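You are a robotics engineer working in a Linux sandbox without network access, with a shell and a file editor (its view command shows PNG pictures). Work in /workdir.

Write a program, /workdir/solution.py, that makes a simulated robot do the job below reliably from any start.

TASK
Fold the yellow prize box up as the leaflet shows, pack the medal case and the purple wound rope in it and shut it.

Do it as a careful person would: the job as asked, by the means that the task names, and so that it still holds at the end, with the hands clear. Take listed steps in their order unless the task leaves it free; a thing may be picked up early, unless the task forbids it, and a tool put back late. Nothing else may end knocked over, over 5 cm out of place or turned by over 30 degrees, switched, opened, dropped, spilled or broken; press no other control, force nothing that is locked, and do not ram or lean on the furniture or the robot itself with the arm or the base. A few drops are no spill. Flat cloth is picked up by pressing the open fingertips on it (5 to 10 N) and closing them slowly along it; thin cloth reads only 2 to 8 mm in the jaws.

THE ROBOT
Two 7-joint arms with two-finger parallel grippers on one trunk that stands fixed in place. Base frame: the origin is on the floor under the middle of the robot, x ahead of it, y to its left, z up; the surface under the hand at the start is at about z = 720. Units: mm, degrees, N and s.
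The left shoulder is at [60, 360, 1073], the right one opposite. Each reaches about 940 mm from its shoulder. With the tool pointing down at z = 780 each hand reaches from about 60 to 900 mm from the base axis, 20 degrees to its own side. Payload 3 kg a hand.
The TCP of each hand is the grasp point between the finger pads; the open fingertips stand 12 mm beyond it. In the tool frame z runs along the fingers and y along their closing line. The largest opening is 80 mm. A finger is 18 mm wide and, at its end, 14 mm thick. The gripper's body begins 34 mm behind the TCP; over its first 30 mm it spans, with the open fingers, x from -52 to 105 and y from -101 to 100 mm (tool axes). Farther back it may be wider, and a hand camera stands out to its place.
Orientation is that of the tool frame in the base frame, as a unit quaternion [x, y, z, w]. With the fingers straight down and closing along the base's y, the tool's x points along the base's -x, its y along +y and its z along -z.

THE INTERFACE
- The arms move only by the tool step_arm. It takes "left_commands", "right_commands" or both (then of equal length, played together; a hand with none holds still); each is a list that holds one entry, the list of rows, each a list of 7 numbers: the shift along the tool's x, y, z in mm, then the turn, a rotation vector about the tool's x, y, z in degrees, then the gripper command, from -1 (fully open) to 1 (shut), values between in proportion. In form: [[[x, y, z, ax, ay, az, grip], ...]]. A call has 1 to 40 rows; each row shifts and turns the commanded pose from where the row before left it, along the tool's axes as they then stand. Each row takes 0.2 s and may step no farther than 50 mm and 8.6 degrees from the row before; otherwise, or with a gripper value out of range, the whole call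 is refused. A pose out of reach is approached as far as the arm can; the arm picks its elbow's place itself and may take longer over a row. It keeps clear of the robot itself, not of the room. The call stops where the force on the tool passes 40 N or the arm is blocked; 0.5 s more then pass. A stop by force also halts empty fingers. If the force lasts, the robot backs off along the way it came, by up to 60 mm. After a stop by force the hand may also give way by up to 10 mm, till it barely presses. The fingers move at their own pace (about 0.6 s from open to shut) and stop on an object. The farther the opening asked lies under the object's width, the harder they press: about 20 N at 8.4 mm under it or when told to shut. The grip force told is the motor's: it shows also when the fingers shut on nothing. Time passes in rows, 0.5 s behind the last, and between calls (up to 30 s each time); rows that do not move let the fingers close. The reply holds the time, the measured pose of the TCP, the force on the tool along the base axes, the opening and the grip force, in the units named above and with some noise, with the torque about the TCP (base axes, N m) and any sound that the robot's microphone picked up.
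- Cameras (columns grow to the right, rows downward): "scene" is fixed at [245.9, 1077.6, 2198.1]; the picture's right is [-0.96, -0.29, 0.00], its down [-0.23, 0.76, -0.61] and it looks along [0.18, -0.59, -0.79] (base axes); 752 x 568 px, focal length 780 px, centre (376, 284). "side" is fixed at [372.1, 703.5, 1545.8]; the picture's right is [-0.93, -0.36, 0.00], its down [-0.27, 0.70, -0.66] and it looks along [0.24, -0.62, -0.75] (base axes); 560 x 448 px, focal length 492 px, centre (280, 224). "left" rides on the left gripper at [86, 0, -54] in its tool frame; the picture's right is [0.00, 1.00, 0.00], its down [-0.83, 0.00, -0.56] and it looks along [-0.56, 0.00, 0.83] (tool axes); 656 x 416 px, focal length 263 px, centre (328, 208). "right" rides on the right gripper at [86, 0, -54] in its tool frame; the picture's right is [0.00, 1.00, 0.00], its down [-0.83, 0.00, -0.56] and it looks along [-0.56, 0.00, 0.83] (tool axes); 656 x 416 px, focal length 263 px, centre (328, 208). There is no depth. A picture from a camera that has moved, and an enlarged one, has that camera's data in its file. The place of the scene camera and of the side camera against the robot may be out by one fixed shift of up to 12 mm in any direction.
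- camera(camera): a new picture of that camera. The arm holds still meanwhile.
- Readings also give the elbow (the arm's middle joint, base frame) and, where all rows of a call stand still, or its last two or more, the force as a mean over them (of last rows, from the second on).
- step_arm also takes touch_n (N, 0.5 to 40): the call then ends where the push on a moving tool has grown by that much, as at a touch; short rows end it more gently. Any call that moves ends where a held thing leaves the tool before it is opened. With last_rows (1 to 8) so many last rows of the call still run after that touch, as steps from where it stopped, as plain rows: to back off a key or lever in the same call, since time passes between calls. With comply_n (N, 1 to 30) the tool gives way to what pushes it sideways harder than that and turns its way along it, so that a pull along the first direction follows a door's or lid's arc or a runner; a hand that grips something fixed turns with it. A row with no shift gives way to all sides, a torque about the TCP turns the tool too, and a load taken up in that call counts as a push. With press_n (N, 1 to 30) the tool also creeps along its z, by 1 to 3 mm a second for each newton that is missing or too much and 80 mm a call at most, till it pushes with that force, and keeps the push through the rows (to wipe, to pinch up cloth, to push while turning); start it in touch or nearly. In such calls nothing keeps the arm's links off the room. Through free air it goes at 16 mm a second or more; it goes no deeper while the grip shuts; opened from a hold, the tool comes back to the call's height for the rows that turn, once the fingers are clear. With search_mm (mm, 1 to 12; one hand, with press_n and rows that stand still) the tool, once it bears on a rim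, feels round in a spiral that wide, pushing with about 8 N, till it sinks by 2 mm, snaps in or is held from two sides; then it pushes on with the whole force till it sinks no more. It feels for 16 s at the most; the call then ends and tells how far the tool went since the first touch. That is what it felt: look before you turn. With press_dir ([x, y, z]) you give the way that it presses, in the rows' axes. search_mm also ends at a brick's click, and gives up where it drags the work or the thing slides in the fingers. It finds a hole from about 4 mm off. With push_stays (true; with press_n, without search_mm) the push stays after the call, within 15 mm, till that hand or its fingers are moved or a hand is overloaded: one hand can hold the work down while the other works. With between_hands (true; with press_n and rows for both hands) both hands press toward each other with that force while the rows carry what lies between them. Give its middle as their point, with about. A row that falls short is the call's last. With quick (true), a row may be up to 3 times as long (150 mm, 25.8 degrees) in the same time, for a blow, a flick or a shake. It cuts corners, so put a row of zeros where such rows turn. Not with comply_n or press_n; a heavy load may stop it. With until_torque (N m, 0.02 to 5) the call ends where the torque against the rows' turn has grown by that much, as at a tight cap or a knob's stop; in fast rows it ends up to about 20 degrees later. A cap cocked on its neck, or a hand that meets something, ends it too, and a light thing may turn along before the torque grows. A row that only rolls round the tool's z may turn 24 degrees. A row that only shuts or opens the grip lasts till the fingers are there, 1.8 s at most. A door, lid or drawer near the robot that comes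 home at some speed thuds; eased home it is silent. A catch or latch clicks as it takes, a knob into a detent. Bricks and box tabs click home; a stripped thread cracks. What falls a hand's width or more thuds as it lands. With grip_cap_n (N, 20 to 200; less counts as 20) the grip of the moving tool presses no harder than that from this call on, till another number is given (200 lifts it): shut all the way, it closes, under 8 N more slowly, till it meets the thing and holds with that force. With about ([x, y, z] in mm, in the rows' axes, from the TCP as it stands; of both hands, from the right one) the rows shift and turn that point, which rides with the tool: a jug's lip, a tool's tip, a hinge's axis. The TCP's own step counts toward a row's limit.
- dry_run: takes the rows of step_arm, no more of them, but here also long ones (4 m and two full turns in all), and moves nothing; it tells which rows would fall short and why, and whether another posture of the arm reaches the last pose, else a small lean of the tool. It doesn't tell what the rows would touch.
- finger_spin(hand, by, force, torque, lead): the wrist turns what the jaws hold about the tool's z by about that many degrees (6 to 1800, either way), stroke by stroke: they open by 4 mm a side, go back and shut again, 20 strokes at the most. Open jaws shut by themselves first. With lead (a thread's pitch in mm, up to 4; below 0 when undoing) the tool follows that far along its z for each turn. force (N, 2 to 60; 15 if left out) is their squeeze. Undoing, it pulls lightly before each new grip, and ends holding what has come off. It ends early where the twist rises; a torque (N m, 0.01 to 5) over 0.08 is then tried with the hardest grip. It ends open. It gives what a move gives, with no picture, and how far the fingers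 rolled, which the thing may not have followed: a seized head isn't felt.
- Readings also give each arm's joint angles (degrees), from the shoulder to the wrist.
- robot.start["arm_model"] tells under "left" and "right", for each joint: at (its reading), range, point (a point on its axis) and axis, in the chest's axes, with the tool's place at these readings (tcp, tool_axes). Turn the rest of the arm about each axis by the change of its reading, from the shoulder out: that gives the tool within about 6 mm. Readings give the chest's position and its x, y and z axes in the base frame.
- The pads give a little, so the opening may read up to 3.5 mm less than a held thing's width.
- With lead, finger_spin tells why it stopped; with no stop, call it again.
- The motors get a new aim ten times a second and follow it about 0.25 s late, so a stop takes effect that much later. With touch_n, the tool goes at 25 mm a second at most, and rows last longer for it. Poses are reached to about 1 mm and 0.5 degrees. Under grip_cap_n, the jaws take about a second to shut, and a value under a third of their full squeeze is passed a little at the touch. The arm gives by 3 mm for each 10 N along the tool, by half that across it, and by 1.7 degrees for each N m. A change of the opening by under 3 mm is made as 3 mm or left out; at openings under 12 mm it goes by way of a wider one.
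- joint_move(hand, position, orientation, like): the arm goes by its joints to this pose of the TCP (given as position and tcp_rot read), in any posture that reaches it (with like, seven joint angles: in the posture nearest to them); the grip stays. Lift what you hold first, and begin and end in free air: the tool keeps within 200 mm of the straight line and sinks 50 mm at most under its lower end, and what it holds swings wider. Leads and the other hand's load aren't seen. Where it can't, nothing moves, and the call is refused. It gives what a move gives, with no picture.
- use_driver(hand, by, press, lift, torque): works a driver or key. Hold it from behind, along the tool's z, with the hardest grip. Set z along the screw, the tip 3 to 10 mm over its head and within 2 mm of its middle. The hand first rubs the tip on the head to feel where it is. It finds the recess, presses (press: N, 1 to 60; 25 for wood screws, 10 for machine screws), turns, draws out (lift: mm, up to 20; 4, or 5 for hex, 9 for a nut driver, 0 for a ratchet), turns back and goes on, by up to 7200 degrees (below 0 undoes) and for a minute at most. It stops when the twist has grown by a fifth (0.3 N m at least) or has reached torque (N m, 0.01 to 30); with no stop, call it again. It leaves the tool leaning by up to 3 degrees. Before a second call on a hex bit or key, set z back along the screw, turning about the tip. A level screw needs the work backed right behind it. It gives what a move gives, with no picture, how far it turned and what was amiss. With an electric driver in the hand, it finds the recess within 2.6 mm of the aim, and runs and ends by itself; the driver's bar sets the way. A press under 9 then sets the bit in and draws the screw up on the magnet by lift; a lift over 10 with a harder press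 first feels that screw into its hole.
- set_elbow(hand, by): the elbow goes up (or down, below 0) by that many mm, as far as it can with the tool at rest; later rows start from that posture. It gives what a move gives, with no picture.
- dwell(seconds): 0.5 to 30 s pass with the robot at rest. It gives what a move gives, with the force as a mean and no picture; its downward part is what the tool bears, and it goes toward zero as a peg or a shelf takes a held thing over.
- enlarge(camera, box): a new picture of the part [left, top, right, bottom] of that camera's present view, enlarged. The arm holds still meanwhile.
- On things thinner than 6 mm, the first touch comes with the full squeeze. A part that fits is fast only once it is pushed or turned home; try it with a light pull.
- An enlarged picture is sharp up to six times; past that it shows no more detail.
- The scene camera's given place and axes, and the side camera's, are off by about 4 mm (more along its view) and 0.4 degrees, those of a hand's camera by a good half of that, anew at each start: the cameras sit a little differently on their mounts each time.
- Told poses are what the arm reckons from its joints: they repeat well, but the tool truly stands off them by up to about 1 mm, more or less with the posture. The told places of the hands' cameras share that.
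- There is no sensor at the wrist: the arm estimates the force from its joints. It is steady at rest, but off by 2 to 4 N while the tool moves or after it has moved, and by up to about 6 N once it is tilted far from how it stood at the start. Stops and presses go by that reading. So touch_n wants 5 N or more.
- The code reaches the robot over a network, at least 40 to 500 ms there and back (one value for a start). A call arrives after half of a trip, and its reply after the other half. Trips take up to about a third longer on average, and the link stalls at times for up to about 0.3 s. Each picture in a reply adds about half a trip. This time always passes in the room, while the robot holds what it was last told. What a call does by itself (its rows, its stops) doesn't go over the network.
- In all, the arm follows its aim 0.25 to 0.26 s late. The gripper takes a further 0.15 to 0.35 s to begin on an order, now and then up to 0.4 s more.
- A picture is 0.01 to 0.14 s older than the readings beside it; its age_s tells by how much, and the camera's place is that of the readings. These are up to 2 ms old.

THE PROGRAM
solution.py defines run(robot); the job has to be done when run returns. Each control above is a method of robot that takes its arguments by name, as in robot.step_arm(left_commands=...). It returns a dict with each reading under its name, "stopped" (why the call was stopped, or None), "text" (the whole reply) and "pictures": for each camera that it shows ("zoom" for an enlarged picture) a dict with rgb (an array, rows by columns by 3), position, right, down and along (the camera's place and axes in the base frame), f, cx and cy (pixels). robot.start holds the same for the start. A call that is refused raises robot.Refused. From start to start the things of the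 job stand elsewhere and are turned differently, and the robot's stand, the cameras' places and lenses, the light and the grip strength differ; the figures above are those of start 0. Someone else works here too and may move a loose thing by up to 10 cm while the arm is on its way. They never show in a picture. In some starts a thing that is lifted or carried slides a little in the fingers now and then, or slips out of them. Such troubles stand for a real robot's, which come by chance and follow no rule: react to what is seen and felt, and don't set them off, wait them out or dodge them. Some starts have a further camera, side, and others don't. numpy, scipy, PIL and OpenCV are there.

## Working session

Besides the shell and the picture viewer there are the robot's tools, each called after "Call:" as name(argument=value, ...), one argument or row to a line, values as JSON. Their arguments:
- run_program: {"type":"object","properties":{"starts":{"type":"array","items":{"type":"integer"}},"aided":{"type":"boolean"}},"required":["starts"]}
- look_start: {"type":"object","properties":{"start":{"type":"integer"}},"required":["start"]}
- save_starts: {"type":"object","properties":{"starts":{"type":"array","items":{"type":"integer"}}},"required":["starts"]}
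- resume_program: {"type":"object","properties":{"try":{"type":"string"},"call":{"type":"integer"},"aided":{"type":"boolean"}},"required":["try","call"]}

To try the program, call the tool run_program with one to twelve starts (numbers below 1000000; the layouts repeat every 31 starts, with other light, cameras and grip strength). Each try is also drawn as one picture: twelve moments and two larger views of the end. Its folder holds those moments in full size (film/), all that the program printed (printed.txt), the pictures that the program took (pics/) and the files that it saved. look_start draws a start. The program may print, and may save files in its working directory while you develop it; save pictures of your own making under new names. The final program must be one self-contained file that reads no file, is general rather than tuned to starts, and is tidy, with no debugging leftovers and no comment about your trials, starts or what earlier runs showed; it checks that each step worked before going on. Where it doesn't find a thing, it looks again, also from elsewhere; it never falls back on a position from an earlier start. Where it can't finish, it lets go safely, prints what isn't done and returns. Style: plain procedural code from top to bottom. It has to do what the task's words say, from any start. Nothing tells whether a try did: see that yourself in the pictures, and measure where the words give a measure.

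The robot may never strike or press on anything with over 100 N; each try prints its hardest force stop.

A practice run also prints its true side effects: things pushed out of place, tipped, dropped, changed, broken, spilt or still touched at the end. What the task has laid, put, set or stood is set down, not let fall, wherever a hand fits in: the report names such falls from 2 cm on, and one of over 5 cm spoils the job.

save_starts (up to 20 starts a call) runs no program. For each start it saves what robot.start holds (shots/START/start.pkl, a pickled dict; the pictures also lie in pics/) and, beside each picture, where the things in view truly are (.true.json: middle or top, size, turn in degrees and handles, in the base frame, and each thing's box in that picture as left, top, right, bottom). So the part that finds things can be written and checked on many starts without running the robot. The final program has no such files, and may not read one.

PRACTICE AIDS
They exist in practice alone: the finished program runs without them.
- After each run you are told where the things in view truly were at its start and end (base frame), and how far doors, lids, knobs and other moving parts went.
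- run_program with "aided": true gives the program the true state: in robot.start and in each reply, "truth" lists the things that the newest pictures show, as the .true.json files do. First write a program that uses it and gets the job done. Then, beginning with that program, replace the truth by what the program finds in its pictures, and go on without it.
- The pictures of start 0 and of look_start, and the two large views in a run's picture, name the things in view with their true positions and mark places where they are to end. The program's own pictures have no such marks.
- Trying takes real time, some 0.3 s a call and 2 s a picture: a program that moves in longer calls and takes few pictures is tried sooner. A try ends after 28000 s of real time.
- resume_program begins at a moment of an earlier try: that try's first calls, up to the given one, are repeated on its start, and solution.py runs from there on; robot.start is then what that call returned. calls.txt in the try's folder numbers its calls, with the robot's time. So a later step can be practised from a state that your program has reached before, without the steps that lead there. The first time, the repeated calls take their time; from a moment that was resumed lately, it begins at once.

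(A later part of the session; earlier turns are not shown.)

```bash
cd /workdir; cat $(ls -d runs/* | tail -1)/log.txt | cut -c1-200 | tail -n +7
```

```text
  23    25  (506.2,49.3,-82.5)  tilt 0
  33    43 slide_blank (446.6,53.2,-81.5)  tilt 0
  37    53    >> slide_blank stopped in row 3 (right hand):  at 40 N 
  37    53    MISS slide_blank stopped in row 3 (right hand): the force l[-94.7  93.4   6.7] q[ -9  37  26 132  -3  17  -9] r[ 94.  -33.9   6.6] q[ 24  33  11 143 -14  -9  71]
  43    60 slide_blank (444.9,52.7,-79.5)  tilt 0
  53    83 slide_blank (446.9,25.7,-42.0)  tilt 0
  63   106 slide_blank (441.6,5.1,-16.8)  tilt 0
  73   124 slide_blank (451.8,8.0,-10.1)  tilt 0
  83   142 slide_blank (465.1,9.0,-5.4)  tilt 0
  90   156    >> raise_front_wall/peel_flap stopped in row 5 (left hand):  at 40 N 
  90   156    MISS raise_front_wall/peel_flap stopped in row 5 (left hand): the force  l[-20.2   8.2   5.9] q[  8  38  27 136  -2   1 -64] r[  55.5 -134.1    0.8] q[ -5  38  26 129 -47  22  66]
  97   164 raise_front_wall (464.9,11.2,-5.1)  tilt 0
 112   193 raise_front_wall (465.5,12.5,-4.7) fw4 tilt 0
 127   221 raise_front_wall (466.0,13.2,-4.4) fw17 tilt 0
 140   254 raise_front_wall (467.9,15.4,-3.1) fw88 lfe-20 rfe-20 tilt 0
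 141   258    >> carry_blank/hover left hand out of reach, row 11 (row 11: the arm would meet the other arm; short by 6.0 mm and 1.0 degrees)
 152   277 carry_blank (438.0,43.9,-90.3) fw88 lfe-20 rfe-20 tilt 0
 167   306 fold_back_ear (438.5,46.1,-90.7) fw88 lfe-20 rfe-20 rbe18 tilt 0
 180   340 fold_back_ear (438.6,46.1,-90.6) fw88 lfe-20 rfe-20 rbe93 tilt 0
 195   368 fold_back_ear (438.3,45.1,-90.5) fw88 lfe-20 lbe19 rfe-20 rbe93 tilt 0
 208   402 fold_back_ear (438.8,45.3,-90.6) fw88 lfe-20 lbe92 rfe-20 rbe93 tilt 0
 221   432 fold_front_ear (440.0,46.2,-89.7) fw86 lfe-20 lbe92 rfe93 rbe92 tilt 0
 234   462 fold_front_ear (441.1,45.0,-90.8) fw86 lfe95 lbe92 rfe93 rbe92 tilt 0
 249   493 crease_side_flap (441.1,46.0,-90.0) fw86 lfe95 lbe92 rfe93 rbe92 row26 tilt 0
 264   524 crease_side_flap (441.8,44.8,-91.0) fw86 lfe95 lbe92 low25 rfe93 rbe92 row26 tilt 0
 271   539 build_first_side (441.9,42.5,-90.1) fw86 bw86 lfe95 lbe89 low23 rfe93 rbe92 row26 tilt 0
 285   571    >> build_first_side/latch_side_wall heard: click, click
 296   594 build_first_side (538.0,43.2,-90.0) fw90 bw90 lfe94 lbe89 low23 rfe90 rbe90 row90 rwt88 riw91 tilt 0
 301   603 build_second_side (538.1,42.9,-90.0) fw88 bw86 lfe94 lbe89 low23 rfe90 rbe90 row90 rwt89 riw92 tilt 0
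 315   634    >> build_second_side/latch_side_wall heard: click, click
 325   649 build_second_side (539.0,41.4,-90.0) fw90 bw90 lfe90 lbe90 low90 lwt90 liw89 rfe90 rbe90 row90 rwt88 riw92 tilt 0
 329   653 item medal case [592.0, -296.0, 728.0] 169.0 0
 343   684 pack (538.6,41.3,-90.3) fw90 bw90 lfe90 lbe90 low90 lwt90 liw89 rfe90 rbe90 row90 rwt88 riw92 tilt 0
 345   684 packed medal case [ 0.3 -7.6 11. ]
 349   688 item purple wound rope [644.0, 465.0, 736.0] -83.0 0
 364   720 pack (538.6,41.3,-90.3) fw90 bw90 lfe90 lbe90 low90 lwt90 liw89 rfe90 rbe90 row90 rwt88 riw92 tilt 0
 366   720 packed purple wound rope [-5.7 -1.6 36. ]
 372   730 turn_hands_level (538.6,41.3,-90.3) fw90 bw90 lfe90 lbe90 low90 lwt90 liw89 rfe90 rbe90 row90 rwt88 riw92 tilt 0
 384   757 fold_wing (538.0,40.7,-90.6) fw90 bw90 lfe90 lbe90 low90 lwt92 liw87 rfe90 rbe90 row90 rwt88 riw92 rlwg96 tilt 0
 396   784 fold_wing (538.1,40.7,-90.5) fw90 bw90 lfe90 lbe90 low90 lwt92 liw87 llwg96 rfe90 rbe90 row90 rwt93 riw87 rlwg96 tilt 0
 410   814 crease_tuck_flap (538.9,41.3,-90.5) fw90 bw90 tf44 lfe90 lbe90 low90 lwt92 liw87 llwg96 rfe90 rbe90 row90 rwt93 riw87 rlwg96 tilt 0
 426   852 shut_lid (538.4,41.3,-90.3) fw90 bw90 l87 tf90 lfe90 lbe90 low90 lwt92 liw87 llwg96 rfe90 rbe90 row90 rwt93 riw87 rlwg96 tilt 0
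 434   868 shut_lid (538.6,41.3,-90.3) fw90 bw90 l87 tf90 lfe90 lbe90 low90 lwt92 liw87 llwg96 rfe90 rbe90 row90 rwt93 riw87 rlwg96 tilt 0
 438   877    >> shut_lid/tuck_lid_in/hover stopped in row 7 (left hand):  at 40 N 
 438   877    MISS shut_lid/tuck_lid_in/hover stopped in row 7 (left hand): the force  l[-138.2  -45.5   73.2] q[-14  44   8 127  81  86 -25] r[95.8 -4.7 78.3] q[ -9  46  20 121  91  71  14]
 444   886 shut_lid (538.6,41.4,-90.3) fw90 bw90 l87 tf90 lfe90 lbe90 low90 lwt92 liw87 llwg96 rfe90 rbe90 row90 rwt93 riw86 rlwg96 tilt 0
 452   902 shut_lid (538.6,41.6,-90.3) fw90 bw90 l87 tf90 lfe90 lbe90 low90 lwt92 liw87 llwg96 rfe90 rbe90 row90 rwt93 riw86 rlwg96 tilt 0
 457   912    >> shut_lid/tuck_lid_in stopped in row 3 (left hand):  at 40 N 
 457   912    MISS shut_lid/tuck_lid_in stopped in row 3 (left hand): the force  l[-122.4  -43.1   72. ] q[-12  44   8 127  83  84 -26] r[96.8 -5.  78.4] q[ -8  46  20 121  91  72  14]
 463   921 shut_lid (539.0,41.6,-90.0) fw90 bw90 l87 tf90 lfe90 lbe90 low90 lwt92 liw87 llwg96 rfe90 rbe90 row90 rwt93 riw87 rlwg96 tilt 0
 471   937 shut_lid (539.0,41.6,-90.0) fw90 bw90 l87 tf90 lfe90 lbe90 low90 lwt92 liw87 llwg96 rfe90 rbe90 row90 rwt93 riw87 rlwg96 tilt 0
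 471   937    MISS shut_lid the lid does not stay shut l[-232.1  -40.1  241.3] q[ -9   2  -1 141  64  72  38] r[230.8 -39.8 239.6] q[-12   1  14 142  72  65  41]
 471   937 FAILED the lid does not stay shut
```

```bash
cd /workdir && wc -l src/*.py && cat src/a_base.py src/b_model.py src/c_vision.py
```

```text
  233 src/a_base.py
   70 src/aid.py
   55 src/b_model.py
   29 src/c_vision.py
  387 src/d_fold.py
   86 src/e_pack.py
  157 src/f_shut.py
   46 src/g_main.py
   18 src/t1.py
   36 src/truth.py
 1117 total
"""Fold up the yellow prize box, pack the medal case and the rope in it, and shut it.

Box frame: the origin is under the middle of the box's floor, X runs to its right wall, Y to its
back wall and the lid, Z up. A side is +1 for right and -1 for left. Units are mm, degrees and N.
"""
import cv2
import numpy as np
from scipy.optimize import least_squares
from scipy.spatial.transform import Rotation

TABLE = 720.0
SIDES = {"left": -1, "right": 1}
DOWN = np.diag([-1.0, 1.0, -1.0])
ELBOW_OUT = [-22, -15, 57, 140, 10, 57, -55]  # postures, as joint angles
ELBOW_UP = [27, -15, 8, 140, 0, 57, -55]
HAND_LEVEL = [-5, 35, 15, 122, 95, 80, 25]

link = {}  # the robot, its latest reply and the clicks heard
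aim = {}   # for each hand, the commanded position, axes and opening
box = {}   # the box's x, y and yaw, and the angle of each crease


class Miss(Exception):
    """A step did not go as planned."""


# ---------------------------------------------------------------- geometry

def sin(angle):
    return np.sin(np.radians(angle))


def cos(angle):
    return np.cos(np.radians(angle))


def unit(angle):
    return np.array([cos(angle), sin(angle)])


def wrap(angle, middle=0.0, period=360.0):
    return (angle - middle + period / 2) % period - period / 2 + middle


def turn(axis, angle):
    x, y, z = axis
    cross = np.array([[0, -z, y], [z, 0, -x], [-y, x, 0]], float)
    return np.eye(3) + sin(angle) * cross + (1 - cos(angle)) * cross @ cross


def rz(angle):
    return turn((0, 0, 1), angle)


def hand_axes(yaw=0, lean_x=0, lean_y=0, side=1):
    """Tool axes in the box frame. Unturned, the jaws close along X and the camera is in front."""
    return turn((0, 1, 0), side * lean_x) @ turn((1, 0, 0), -lean_y) @ rz(90 + side * yaw) @ DOWN


def in_room(point, state=None):
    state = state or box
    return np.asarray(point, float) @ rz(state["yaw"]).T + [state["x"], state["y"], TABLE]


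def in_box(point):
    return (np.asarray(point, float) - [box["x"], box["y"], TABLE]) @ rz(box["yaw"])


def tips(x, y, z, axes, opening=None):
    """The waypoint that puts the point between the fingertips at x, y, z in the box frame."""
    axes = rz(box["yaw"]) @ axes
    return in_room([x, y, z + 0.6]) - 12 * axes[:, 2], axes, opening


def over_table(place, height, yaw, opening=None):
    """The waypoint with the fingers straight down and their tips that high over a place."""
    return np.array([place[0], place[1], TABLE + 12.6 + height]), rz(yaw) @ DOWN, opening


def slowly(waypoint, speed):
    return (*waypoint[:3], speed)


# ---------------------------------------------------------------- moving the hands

def hands_for(side):
    """The hand at that side, and the other one."""
    return ("right", "left") if side > 0 else ("left", "right")


def call(tool, **arguments):
    reply = getattr(link["robot"], tool)(**arguments)
    link["reply"] = reply
    link["clicks"] += reply["text"].count("click")
    return reply


def photo(camera):
    return link["robot"].camera(camera=camera)["pictures"][camera]


def measured(hand):
    reply = link["reply"]
    axes = Rotation.from_quat(reply[hand + "_tcp_rot"]).as_matrix()
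    return np.array(reply[hand + "_position"], float), axes


def measured_tips(hand):
    position, axes = measured(hand)
    return in_box(position + 12 * axes[:, 2]) - [0, 0, 0.6]


def jaw_gap(hand):
    return link["reply"][hand + "_gripper_width"]


def take_aim(*hands):
    """Count further moves from where these hands are."""
    for hand in hands:
        aim[hand] = (*measured(hand), aim[hand][2])


def lean_and_twist(hand, axes):
    """Tool axes as a lean from the vertical and a twist within the wrist's range."""
    pivot = np.cross([0, 0, -1.0], axes[:, 2])
    size = np.linalg.norm(pivot)
    lean = pivot / max(size, 1e-9) * np.degrees(np.arctan2(size, -axes[2, 2]))
    rest = Rotation.from_rotvec(-lean, degrees=True).as_matrix() @ axes @ DOWN
    twist = np.degrees(np.arctan2(rest[1, 0], rest[0, 0]))
    return np.array([lean[0], lean[1], wrap(twist, -20 * SIDES[hand])])


def plan_rows(ways, speed, spin):
    """Cut each hand's waypoints into equally many poses, one for each row."""
    poses = {hand: [] for hand in ways}
    last = {hand: aim[hand] for hand in ways}
    for index in range(max(len(way) for way in ways.values())):
        legs, seconds = {}, 0.2
        for hand, way in ways.items():
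            point = (*way[min(index, len(way) - 1)], None, None, None)
            goal = tuple(last[hand][k] if point[k] is None else point[k] for k in range(3))
            start = np.r_[last[hand][0], lean_and_twist(hand, last[hand][1])]
            change = np.r_[goal[0], lean_and_twist(hand, goal[1])] - start
            seconds = max(seconds, np.linalg.norm(change[:3]) / (point[3] or speed),
                          np.linalg.norm(change[3:]) / spin)
            legs[hand], last[hand] = (start, change), goal
        count = int(np.ceil(seconds / 0.2 - 1e-6))
        for hand, (start, change) in legs.items():
            for row in range(1, count + 1):
                pose = start + change * row / count
                lean = Rotation.from_rotvec([pose[3], pose[4], 0], degrees=True).as_matrix()
                poses[hand].append((pose[:3], lean @ rz(pose[5]) @ DOWN, last[hand][2]))
    return poses


def move_both(ways, speed=120, spin=35, wait=0, **options):
    """Take hands through waypoints (position, axes, opening, speed); what is None stays as it is.

    Returns whether a touch ended the move; any other stop, or falling short, is a Miss.
    """
    ways = {hand: way if isinstance(way, list) else [way] for hand, way in ways.items()}
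    poses = {hand: way + way[-1:] * wait for hand, way in plan_rows(ways, speed, spin).items()}
    for first in range(0, max(len(way) for way in poses.values()), 40):
        commands = {}
        for hand, way in poses.items():
            rows = []
            for position, axes, opening in way[first:first + 40]:
                shift = aim[hand][1].T @ (position - aim[hand][0])
                roll = Rotation.from_matrix(aim[hand][1].T @ axes).as_rotvec(degrees=True)
                rows.append([*shift.tolist(), *roll.tolist(), float(np.clip(1 - opening / 40, -1, 1))])
                aim[hand] = (position, axes, opening)
            commands[hand + "_commands"] = [rows]
        stopped = call("step_arm", **commands, **options)["stopped"]
        if stopped or "press_n" in options:
            take_aim(*ways)
        if stopped and "touch_n" in options:
            return True
        if stopped:
            raise Miss(stopped)
    for hand in ways:
        if np.linalg.norm(measured(hand)[0] - aim[hand][0]) > 14:
            take_aim(hand)
            raise Miss(f"the {hand} hand fell short")
    return False


def move(hand, way, **options):
    return move_both({hand: way}, **options)


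def hover(ways):
    """Move through free air, and take out what the aim has drifted."""
    move_both(ways, speed=170, spin=40, wait=1)
    take_aim(*ways)


def shifted(hand, x=0, y=0, z=0):
    """The waypoint that far from the hand's aim, along the box's axes."""
    return (aim[hand][0] + rz(box["yaw"]) @ [x, y, z],)


def along(hand, direction):
    """A direction of the box frame in the tool's axes."""
    return (aim[hand][1].T @ rz(box["yaw"]) @ direction).tolist()


def stay(hand, rows, **options):
    return move(hand, (None,), wait=rows, **options)


def set_jaws(hand, opening, wait=3, **options):
    move(hand, (None, None, opening), wait=wait, **options)


def change_posture(hand, waypoint, posture):
    """Go to a waypoint by the joints, in the posture nearest to the given one."""
    try:
        call("joint_move", hand=hand, position=waypoint[0].tolist(),
             orientation=Rotation.from_matrix(waypoint[1]).as_quat().tolist(), like=posture)
    except link["robot"].Refused:
        move(hand, waypoint)
    take_aim(hand)


def rise(hands, height):
    """Lift hands straight up till their TCP is at least that high over the table."""
    take_aim(*hands)
    ways = {hand: (np.r_[aim[hand][0][:2], TABLE + height],) for hand in hands
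            if aim[hand][0][2] < TABLE + height - 5}
    if ways:
        hover(ways)


# ---------------------------------------------------------------- the blank

CARD = 2.8
BLANK_MIDDLE = (0, 50, 0)


def blank_panels():
    """Each panel's parent, a point of its crease, the way out from there, and its flat outline."""
    def both_halves(half):
        return half + [(-x, y) for x, y in reversed(half)]

    panels = {
        "floor": (None, None, None, both_halves([(103.2, -55.5), (103.2, 55.5)])),
        "front wall": ("floor", (0, -55.5), (0, -1), both_halves([(100, -55.5), (100, -122.3)])),
        "back wall": ("floor", (0, 55.5), (0, 1), both_halves([(100, 55.5), (100, 122.5)])),
        "lid": ("back wall", (0, 122.5), (0, 1), both_halves([(92, 122.5), (92, 230.2)])),
        "tuck flap": ("lid", (0, 230.2), (0, 1),
                      both_halves([(86.5, 230.2), (86.5, 271), (81, 285), (66.5, 291)])),
    }
    ear = [(100, 59), (145, 59), (150, 64), (150, 106), (126, 119), (100, 120)]
    outer = [(103.2, -55.5), (113, -57), (170.3, -57), (170.3, 57), (113, 57), (103.2, 55.5)]
    top = [(170.3, -53), (177.1, -53), (177.1, 53), (170.3, 53)]
    inner = [(177.1, -53), (240.5, -50), (240.5, 50), (177.1, 53)]
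    wing = [(92, 125), (100, 125.5), (110, 128.5), (126, 139), (140, 155), (149, 170), (149, 203), (92, 222)]
    for name, side in SIDES.items():
        for part, parent, outline in (
                ("front ear", "front wall", [(x, -y) for x, y in ear]), ("back ear", "back wall", ear),
                ("outer wall", "floor", outer), ("wall top", name + " outer wall", top),
                ("inner wall", name + " wall top", inner), ("lid wing", "lid", wing)):
            outline = [(side * x, y) for x, y in outline]
            panels[f"{name} {part}"] = (parent, (outline[0][0], 0), (side, 0), outline)
    return panels


PANELS = blank_panels()
CREASES = [name for name in PANELS if name != "floor"]


def folded(state):
    """For each panel, the turn and the shift that take its flat points to the folded ones."""
    places = {"floor": (np.eye(3), np.zeros(3))}
    for name in CREASES:
        parent, crease, out, _ = PANELS[name]
        axes, shift = places[parent]
        pivot = np.array([*crease, CARD / 2])
        fold = turn((out[1], -out[0], 0), state[name])
        places[name] = (axes @ fold, axes @ (pivot - fold @ pivot) + shift)
    return places


def on_panel(name, x, y, state=None):
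    axes, shift = folded(state or box)[name]
    return axes @ [x, y, CARD / 2] + shift


# ---------------------------------------------------------------- looking

def viewpoint(hand, yaw=80, distance=200, height=320):
    """A waypoint from which the hand's camera looks down on the box from its own side."""
    side = SIDES[hand]
    middle = in_room(BLANK_MIDDLE if box["back wall"] < 45 else (0, 20, 0))[:2]
    return over_table(middle - distance * unit(side * yaw), height, side * yaw, 80)


def side_viewpoint(hand):
    side = SIDES[hand]
    return tips(side * 230, -40, 240, hand_axes(-90, 60, 0, side), 80)


def survey(*creases, hands=tuple(SIDES)):
    """Lift the hands to their viewpoints; find the box anew, with the angles of these creases."""
    rise(hands, 150 if box["back wall"] < 25 else 270)
    hover({hand: viewpoint(hand) for hand in hands})
    for hand in hands:
        change_posture(hand, viewpoint(hand), ELBOW_OUT)
    locate_box(hands, creases)


def survey_from_sides(*creases):
    hover({hand: [tips(side * 230, -6, max(measured_tips(hand)[2], 130), hand_axes(-90, 86, 0, side)),
                  side_viewpoint(hand)] for hand, side in SIDES.items()})
    locate_box(tuple(SIDES), creases)
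```

```bash
cd /workdir && cat src/d_fold.py
```

```text
# ---------------------------------------------------------------- sliding the blank

def slide_blank(middle, yaw):
    """Slide the flat blank under two fingertips till its middle is at that place, at that yaw."""
    goal = np.array([*middle, TABLE]) - rz(yaw) @ [0, 20, 0]
    for _ in range(12):
        pivot = in_room((0, 30, 0))
        turning = wrap(yaw - box["yaw"])
        if np.linalg.norm(goal - pivot) < 15 and abs(turning) < 6:
            return
        way = np.array([*middle, TABLE]) - in_room(BLANK_MIDDLE)
        turning = 0 if np.linalg.norm(way) > 60 else np.clip(1.1 * turning, -56, 56)
        way = np.array([*middle, TABLE]) - rz(box["yaw"] + turning) @ [0, 20, 0] - pivot

        def finger(side, height):
            swing = rz(-turning / 2)
            axes = swing @ turn((1, 0, 0), 15 * side) @ DOWN
            return pivot + swing @ [0, -115 * side, height] - 12 * axes[:, 2], axes, 0

        try:
            hover({hand: finger(side, 80) for hand, side in SIDES.items()})
            move_both({hand: [finger(side, 25), slowly(finger(side, 10), 30)] for hand, side in SIDES.items()})
            move_both({hand: (None,) for hand in SIDES}, wait=8, press_n=4)
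            move_both({hand: [(pivot + way * part + rz(turning * part) @ (aim[hand][0] - pivot),
                               rz(turning * part) @ aim[hand][1]) for part in np.linspace(0, 1, 7)[1:]]
                       for hand in SIDES}, speed=35, spin=15, press_n=4)
        except Miss:
            pass
        survey()
    raise Miss("the blank does not slide to the work place")


def front_wall_y():
    return on_panel("front wall", 0, -105)[1]


def carry_blank(x, y, yaw):
    """Take the blank by its front wall and slide it to that place and yaw."""
    for _ in range(4):
        turning = wrap(yaw - box["yaw"])
        if np.hypot(x - box["x"], y - box["y"]) < 10 and abs(turning) < 5:
            return
        axes = hand_axes(-90)
        pivot = in_room(BLANK_MIDDLE)
        way = in_room(BLANK_MIDDLE, {"x": x, "y": y, "yaw": yaw}) - pivot
        try:
            hover({"left": tips(-30, front_wall_y(), 110, axes, 40)})
            move("left", tips(-30, front_wall_y(), 45, axes))
            pinch("left", 200)
            position, axes, _ = aim["left"]
            move("left", [(pivot + way * part + rz(turning * part) @ (position - pivot) + [0, 0, 1.5],
                            rz(turning * part) @ axes) for part in np.linspace(0, 1, 7)], speed=90)
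            move("left", shifted("left", z=-1.5))
        except Miss:
            pass
        set_jaws("left", 40)
        survey("front wall")
    raise Miss("the blank does not follow its front wall")


# ---------------------------------------------------------------- folding flaps

FINGERTIP = np.array([(x, y, z) for y in (-13, 13) for x, z in ((-9, -2), (9, -2), (-7, 0), (7, 0))])


def pinch(hand, force, waypoint=(None, None)):
    """Shut the jaws on card, and make sure that it is between them."""
    move(hand, (*waypoint[:2], 0), speed=20, wait=6, grip_cap_n=force)
    if jaw_gap(hand) < 1.2:
        raise Miss(f"the {hand} hand pinched nothing")


def hold_flat(hand, x, y, axes, opening, force):
    """Hold flat card down under the open fingertips."""
    z = CARD - min((axes @ [a, b, 0])[2] for a in (-8, 8) for b in (-opening / 2 - 13, opening / 2 + 13))
    move(hand, [tips(x, y, z + 18, axes, opening), slowly(tips(x, y, z + 3, axes), 30),
                slowly(tips(x, y, z - force / 3.5, axes), 6)], wait=2)


def against_flap(crease, out, length, axes, angle, overlap):
    """Where the shut fingertips bear on a flap raised by that angle, reaching in over its edge."""
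    corners = FINGERTIP @ axes.T
    up = np.array([0, 0, 1.0])
    normal = out * sin(angle) - up * cos(angle)
    radial = out * cos(angle) + up * sin(angle)
    edge = crease + up * CARD / 2 + radial * length
    down = axes[:, 2]
    if down @ normal > 0:
        face = np.cross(np.cross(down, out), down)
        face /= np.linalg.norm(face)
        return edge + normal * CARD / 2 * (angle > 45) + down * overlap - face * (corners @ face).min()
    depth = corners @ normal
    weight = np.exp((depth.min() - depth) / 1.5)
    corner = weight @ corners / weight.sum()
    corner += normal * (depth.min() - corner @ normal)
    return edge - radial * overlap + normal * CARD / 2 - out * (corner @ out) - up * corner[2]


def peel_flap(hand, crease, out, length, axes, hold, force, top, tilt):
    """Push the shut fingers against a flat flap's cut edge, and lift it by friction."""
    def beyond_edge(gap, z):
        return tips(*(crease + out * (length + 13 + gap))[:2], z, axes, 0)

    move(hand, [beyond_edge(6, 20), slowly(beyond_edge(6, 3), 30)])
    move(hand, slowly(beyond_edge(6, -4), 6), touch_n=5)
    level = measured_tips(hand)[2] + 0.3
    if level > 2:
        raise Miss("the finger came down on the card")
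    inward = along(hand, -out)
    move(hand, beyond_edge(6, level), speed=15)
    hold()
    for _ in range(4):
        move(hand, beyond_edge(2, level), speed=15)
        stay(hand, 6, press_n=force, press_dir=inward)
        offset = (measured_tips(hand) - crease) @ out - 13 - length
        if offset < -9:
            raise Miss("the finger missed the flap's edge")
        arc = []
        for angle in (2, 4, 7, 10, 14, 18, 22, 26, 30, *range(35, top + 1, 5)):
            leant = turn((-out[1], out[0], 0), np.interp(length * sin(angle), [3, 22], [0, tilt])) @ axes
            point = against_flap(crease, out, length, leant, angle, CARD / 2) + out * offset
            arc.append(tips(point[0], point[1], point[2] + level, leant, 0))
        move(hand, arc, speed=35, wait=2, press_n=force, press_dir=inward)
        overshoot = (in_box(arc[-1][0]) - in_box(aim[hand][0])) @ out
        move(hand, shifted(hand, *out * (length * (1 - cos(top)) + 8 + max(overshoot, 0))), speed=60)
        if overshoot < 6:
            return
        move(hand, [beyond_edge(6, 20), slowly(beyond_edge(6, 3), 30), slowly(beyond_edge(6, level), 6)],
             speed=60)


def fold_flap(hand, crease, out, length, axes_at, start, final, overlap, creep):
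    """Push a raised flap well past upright, so that it springs back to about upright."""
    def at(angle, reach):
        return tips(*against_flap(crease, out, length, axes_at(angle), angle, reach), axes_at(angle), 0)

    def forward(angle):
        return at(angle, min(overlap + creep * max(0, angle - 112), length * sin(min(angle, 90)) - 5))

    start = min(start, max(start - 8, 15))
    position, axes, _ = forward(start)
    clear = rz(box["yaw"]) @ out * 8
    move(hand, [(position + 2 * clear + [0, 0, 40], axes, 0), (position + clear + [0, 0, 12],),
                slowly((position + clear, None, None), 30)])
    move(hand, [forward(angle) for angle in (*np.arange(start, final, 5), final)], speed=50, wait=27)
    move(hand, [at(angle, overlap + creep * (final - 112)) for angle in np.arange(final, 79, -5)], speed=50)
    move(hand, shifted(hand, *out * 15))


def back_off(hand, x=0, y=0, z=0):
    """After a miss, draw a hand away along the box's axes."""
    take_aim(hand)
    try:
        move(hand, shifted(hand, x, y, z), speed=60)
    except Miss:
        pass


def raise_front_wall():
    crease, out = np.array([55, -55.5, 0]), np.array([0, -1.0, 0])
    holding = hand_axes(-180, 0, 18)
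    for _ in range(8):
        if box["front wall"] > 83:
            return
        try:
            if box["front wall"] < 12:
                hover({"left": tips(-20, 8, 60, holding, 80), "right": tips(55, -145, 60, hand_axes(-90), 0)})
                peel_flap("right", crease, out, 66.8, hand_axes(-90),
                          lambda: hold_flat("left", -20, 8, holding, 80, 21), force=8, top=45, tilt=20)
            else:
                pushing = hand_axes(0, 0, -27)
                hover({"left": tips(-20, 38, 90, holding, 80), "right": tips(55, -150, 110, pushing, 0)})
                hold_flat("left", -20, 38, holding, 80, 21)
                fold_flap("right", crease, out, 66.8, lambda angle: pushing, box["front wall"],
                          final=158, overlap=10, creep=0.25)
        except Miss:
            back_off("right", y=-40)
        survey("front wall")
    raise Miss("the front wall does not stand")


def fold_back_ear(side):
    worker, holder = hands_for(side)
    ear = worker + " back ear"
    crease, out = np.array([100.0 * side, 84, 0]), np.array([side, 0.0, 0])
    holding = hand_axes(-90, -14, 0, side)

    def hold():
        hold_flat(holder, -55 * side, 100, holding, 40, 15)

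    for _ in range(8):
        if box[ear] > 84:
            return
        try:
            hover({holder: tips(-55 * side, 100, 80, holding, 40), worker: tips(170 * side, 84, 80, hand_axes(), 0)})
            if box[ear] < 13:
                peel_flap(worker, crease, out, 50, hand_axes(), hold, force=7, top=50, tilt=10)
            else:
                hold()
                fold_flap(worker, crease, out, 50,
                          lambda angle: hand_axes(0, np.interp(angle, [90, 150], [0, 12]), 0, side),
                          box[ear], final=158, overlap=8, creep=0.15)
        except Miss:
            back_off(worker, x=40 * side)
        survey(ear)
    raise Miss(f"the {ear} does not stand")


def over_front_wall(side):
    """Where the hand that steadies the front wall waits while the hand at that side works."""
    return tips(-40 * side, front_wall_y(), 110, hand_axes(-90, -15, -4, side), 40)


def pinch_front_wall(side):
    holder = hands_for(side)[1]
    axes = hand_axes(-90, -15, -4, side)
    move(holder, tips(-30 * side, front_wall_y(), 44, axes))
    pinch(holder, 30, tips(-30 * side, -58.3, 44, axes))


def fold_front_ear(side):
    worker, holder = hands_for(side)
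    ear = worker + " front ear"

    def at(angle, z=42):
        stand_off = CARD / 2 + 9 * abs(sin(angle)) + 13 * abs(cos(angle))
        x, y = np.array([100, -58.3]) + 32 * unit(angle) + stand_off * unit(angle - 90)
        return tips(side * x, y, z, hand_axes(90, 10, 0, side), 0)

    for _ in range(4):
        if box[ear] > 82:
            return
        try:
            hover({holder: over_front_wall(side), worker: at(-50, 110)})
            pinch_front_wall(side)
            move(worker, [at(angle) for angle in (*range(-50, 158, 10), 158)], speed=50, wait=20)
            move(worker, [at(angle) for angle in range(150, 69, -10)] + [at(70, 100)], speed=60)
        except Miss:
            back_off(worker, z=60)
        set_jaws(holder, 50)
        survey(ear, "front wall")
    raise Miss(f"the {ear} does not stay in")


# ---------------------------------------------------------------- the side walls

def at_side(side, point, lean, opening):
    """Fingertips at a point (out from the middle, up) of the box's cross section, jaws along X."""
    return tips(side * point[0], -5, point[1], hand_axes(0, lean, 0, side), opening)


def under_side_flap(side, angle, lean, opening, overlap, gap=0):
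    """The edge of the side flap, raised by that angle, lies on the back of the inner finger."""
    edge = np.array([103.2, CARD / 2]) + (137.3 + gap) * unit(angle)
    return at_side(side, edge - overlap * unit(90 - lean) + (opening / 2 + 13.5) * unit(-lean), lean, opening)


def on_inner_wall(side, outer, bend, reach, lean, opening):
    """The inner fingertip bears on the inner wall, which is bent over from the outer wall."""
    point = (np.array([103.2, CARD / 2]) + 67.1 * unit(outer) + 6.8 * unit(outer + bend / 2)
             + reach * unit(outer + bend) + 8.9 * unit(outer + bend - 90))
    return at_side(side, point - 6 * unit(90 - lean) + (opening / 2 + 6.5) * unit(-lean), lean, opening)


def crease_side_flap(side):
    """Tip the blank up, get a finger under the side flap and bend it till it stays off the table."""
    worker, holder = hands_for(side)
    wall = worker + " outer wall"

    def under(angle, gap=0):
        return under_side_flap(side, angle, 30, 0, 9, gap)

    for _ in range(5):
        if box[wall] > 15:
            return
        try:
            hover({holder: over_front_wall(side), worker: under(25, 50)})
            pinch_front_wall(side)
            low = aim[holder][0]
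            move_both({holder: (low + [0, 0, 48],), worker: under(9, 25)}, speed=50)
            move(worker, under(11, 2.5), speed=30)
            move_both({holder: [(low + [0, 0, 30],), (low,)], worker: [under(11, 2.5), under(11)]}, speed=30)
            move(worker, [under(angle, np.interp(angle, [11, 30], [0, 0.5])) for angle in (*range(15, 61, 5), 62)],
                 speed=50, wait=5)
            move(worker, [under(angle) for angle in (55, 45, 35, 25)] + [under(20, 15)], speed=60)
        except Miss:
            back_off(worker, x=40 * side)
            back_off(holder, z=min(0, 44 - measured_tips(holder)[2]))
        set_jaws(holder, 50)
        survey(wall, "front wall")
    raise Miss(f"the {wall} does not stay off the table")


def raise_back_wall(side):
    """Take the back ear at that side, swing the back wall up by it, and keep hold of it."""
    holder = hands_for(side)[0]
    ear = holder + " back ear"

    def at(angle, opening):
        state = {**box, "back wall": angle, ear: 90}
        axes = turn((1, 0, 0), angle) @ hand_axes(0, 0, 64)
        return tips(*on_panel(ear, side * 132.6, 95, state), axes, opening)

    start = box["back wall"]
    change_posture(holder, viewpoint(holder), ELBOW_UP)
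    position, axes, _ = at(start, 30)
    hover({holder: [tips(110 * side, 0, 150, hand_axes(), 30), (position + [0, 0, 60], axes)]})
    move(holder, (position,))
    pinch(holder, 200)
    move(holder, [at(angle, 0) for angle in (*np.arange(start + 5, 86, 5), 88)])
    box["back wall"] = 88


def roll_side_wall(side):
    """Stand the side flap up and turn its inner wall down over the two ears."""
    worker = hands_for(side)[0]
    start = min(box[worker + " outer wall"], 30)
    hover({worker: under_side_flap(side, 38, 25, 50, 18, 50)})
    move(worker, under_side_flap(side, start, 25, 50, 18, 22))
    move(worker, [under_side_flap(side, angle, 25, 50, 18) for angle in np.arange(start + 2, 66, 5)]
         + [on_inner_wall(side, angle, 0, 55, 25, 50) for angle in range(70, 91, 5)], speed=60)
    move(worker, [on_inner_wall(side, 90, bend, np.interp(bend, [0, 90], [55, 42]),
                                np.interp(bend, [30, 90], [25, 20]), 50) for bend in range(10, 91, 10)], speed=50)
    move(worker, at_side(side, (90, 28), 20, 50), speed=40)
    move(worker, at_side(side, (90, 28), 18, 36), speed=30, wait=2)


def latch_side_wall(side):
    """Squeeze the rolled wall together and push it down till its tabs click into the floor."""
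    worker = hands_for(side)[0]
    clicks = link["clicks"]
    move(worker, at_side(side, (90, 29), -12, None), speed=30, spin=20)
    move(worker, at_side(side, (103, 29), -12, 0), speed=15, wait=5, grip_cap_n=200)
    for opening in (9.7, 9.3, 10, 9.7):
        move(worker, at_side(side, (100, 28), 0, None), speed=30, spin=15, grip_cap_n=20)
        try:
            set_jaws(worker, opening)
            move(worker, at_side(side, (100, 23), 0, None), speed=15)
            stay(worker, 10, press_n=30)
            move(worker, at_side(side, (100, 27), 0, None), speed=30)
        except Miss:
            pass
        set_jaws(worker, 0, wait=4)
        if link["clicks"] > clicks:
            box.update({"front wall": 90, "back wall": 90, worker + " front ear": 90, worker + " back ear": 90,
                        worker + " outer wall": 90, worker + " wall top": 90, worker + " inner wall": 90})
            return
    raise Miss(f"the tabs of the {worker} wall do not click")


def withdraw(side):
    """Let go of the wall or ear at that side and take the hand out of the other one's way."""
    hand = hands_for(side)[0]
    set_jaws(hand, 30)
    position, axes, _ = aim[hand]
    move(hand, [(position - 60 * axes[:, 2],), tips(200 * side, -20, 150, hand_axes())])


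def build_first_side(table_edge):
    raise_back_wall(-1)
    if box["x"] < table_edge + 45:
        way = table_edge + 55 - box["x"]
        move("left", (aim["left"][0] + [way, 0, 0],), speed=40)
        box["x"] += way
    locate_box(("right",), ("back wall",))
    roll_side_wall(1)
    withdraw(-1)
    latch_side_wall(1)
    way = max(540, table_edge + 110) - box["x"]
    move("right", [shifted("right", z=2), (aim["right"][0] + [way, 0, 2],), (aim["right"][0] + [way, 0, 0],)], speed=80)
    box["x"] += way
    withdraw(1)
    survey("left outer wall")


def build_second_side():
    hover({"right": [tips(100, -40, 200, hand_axes(), 30), tips(100, -5, 110, hand_axes())]})
    move("right", tips(100, -5, 32, hand_axes()))
    pinch("right", 30)
    locate_box(("left",), ())
    roll_side_wall(-1)
    withdraw(1)
    latch_side_wall(-1)
    withdraw(-1)
    survey("lid")
```

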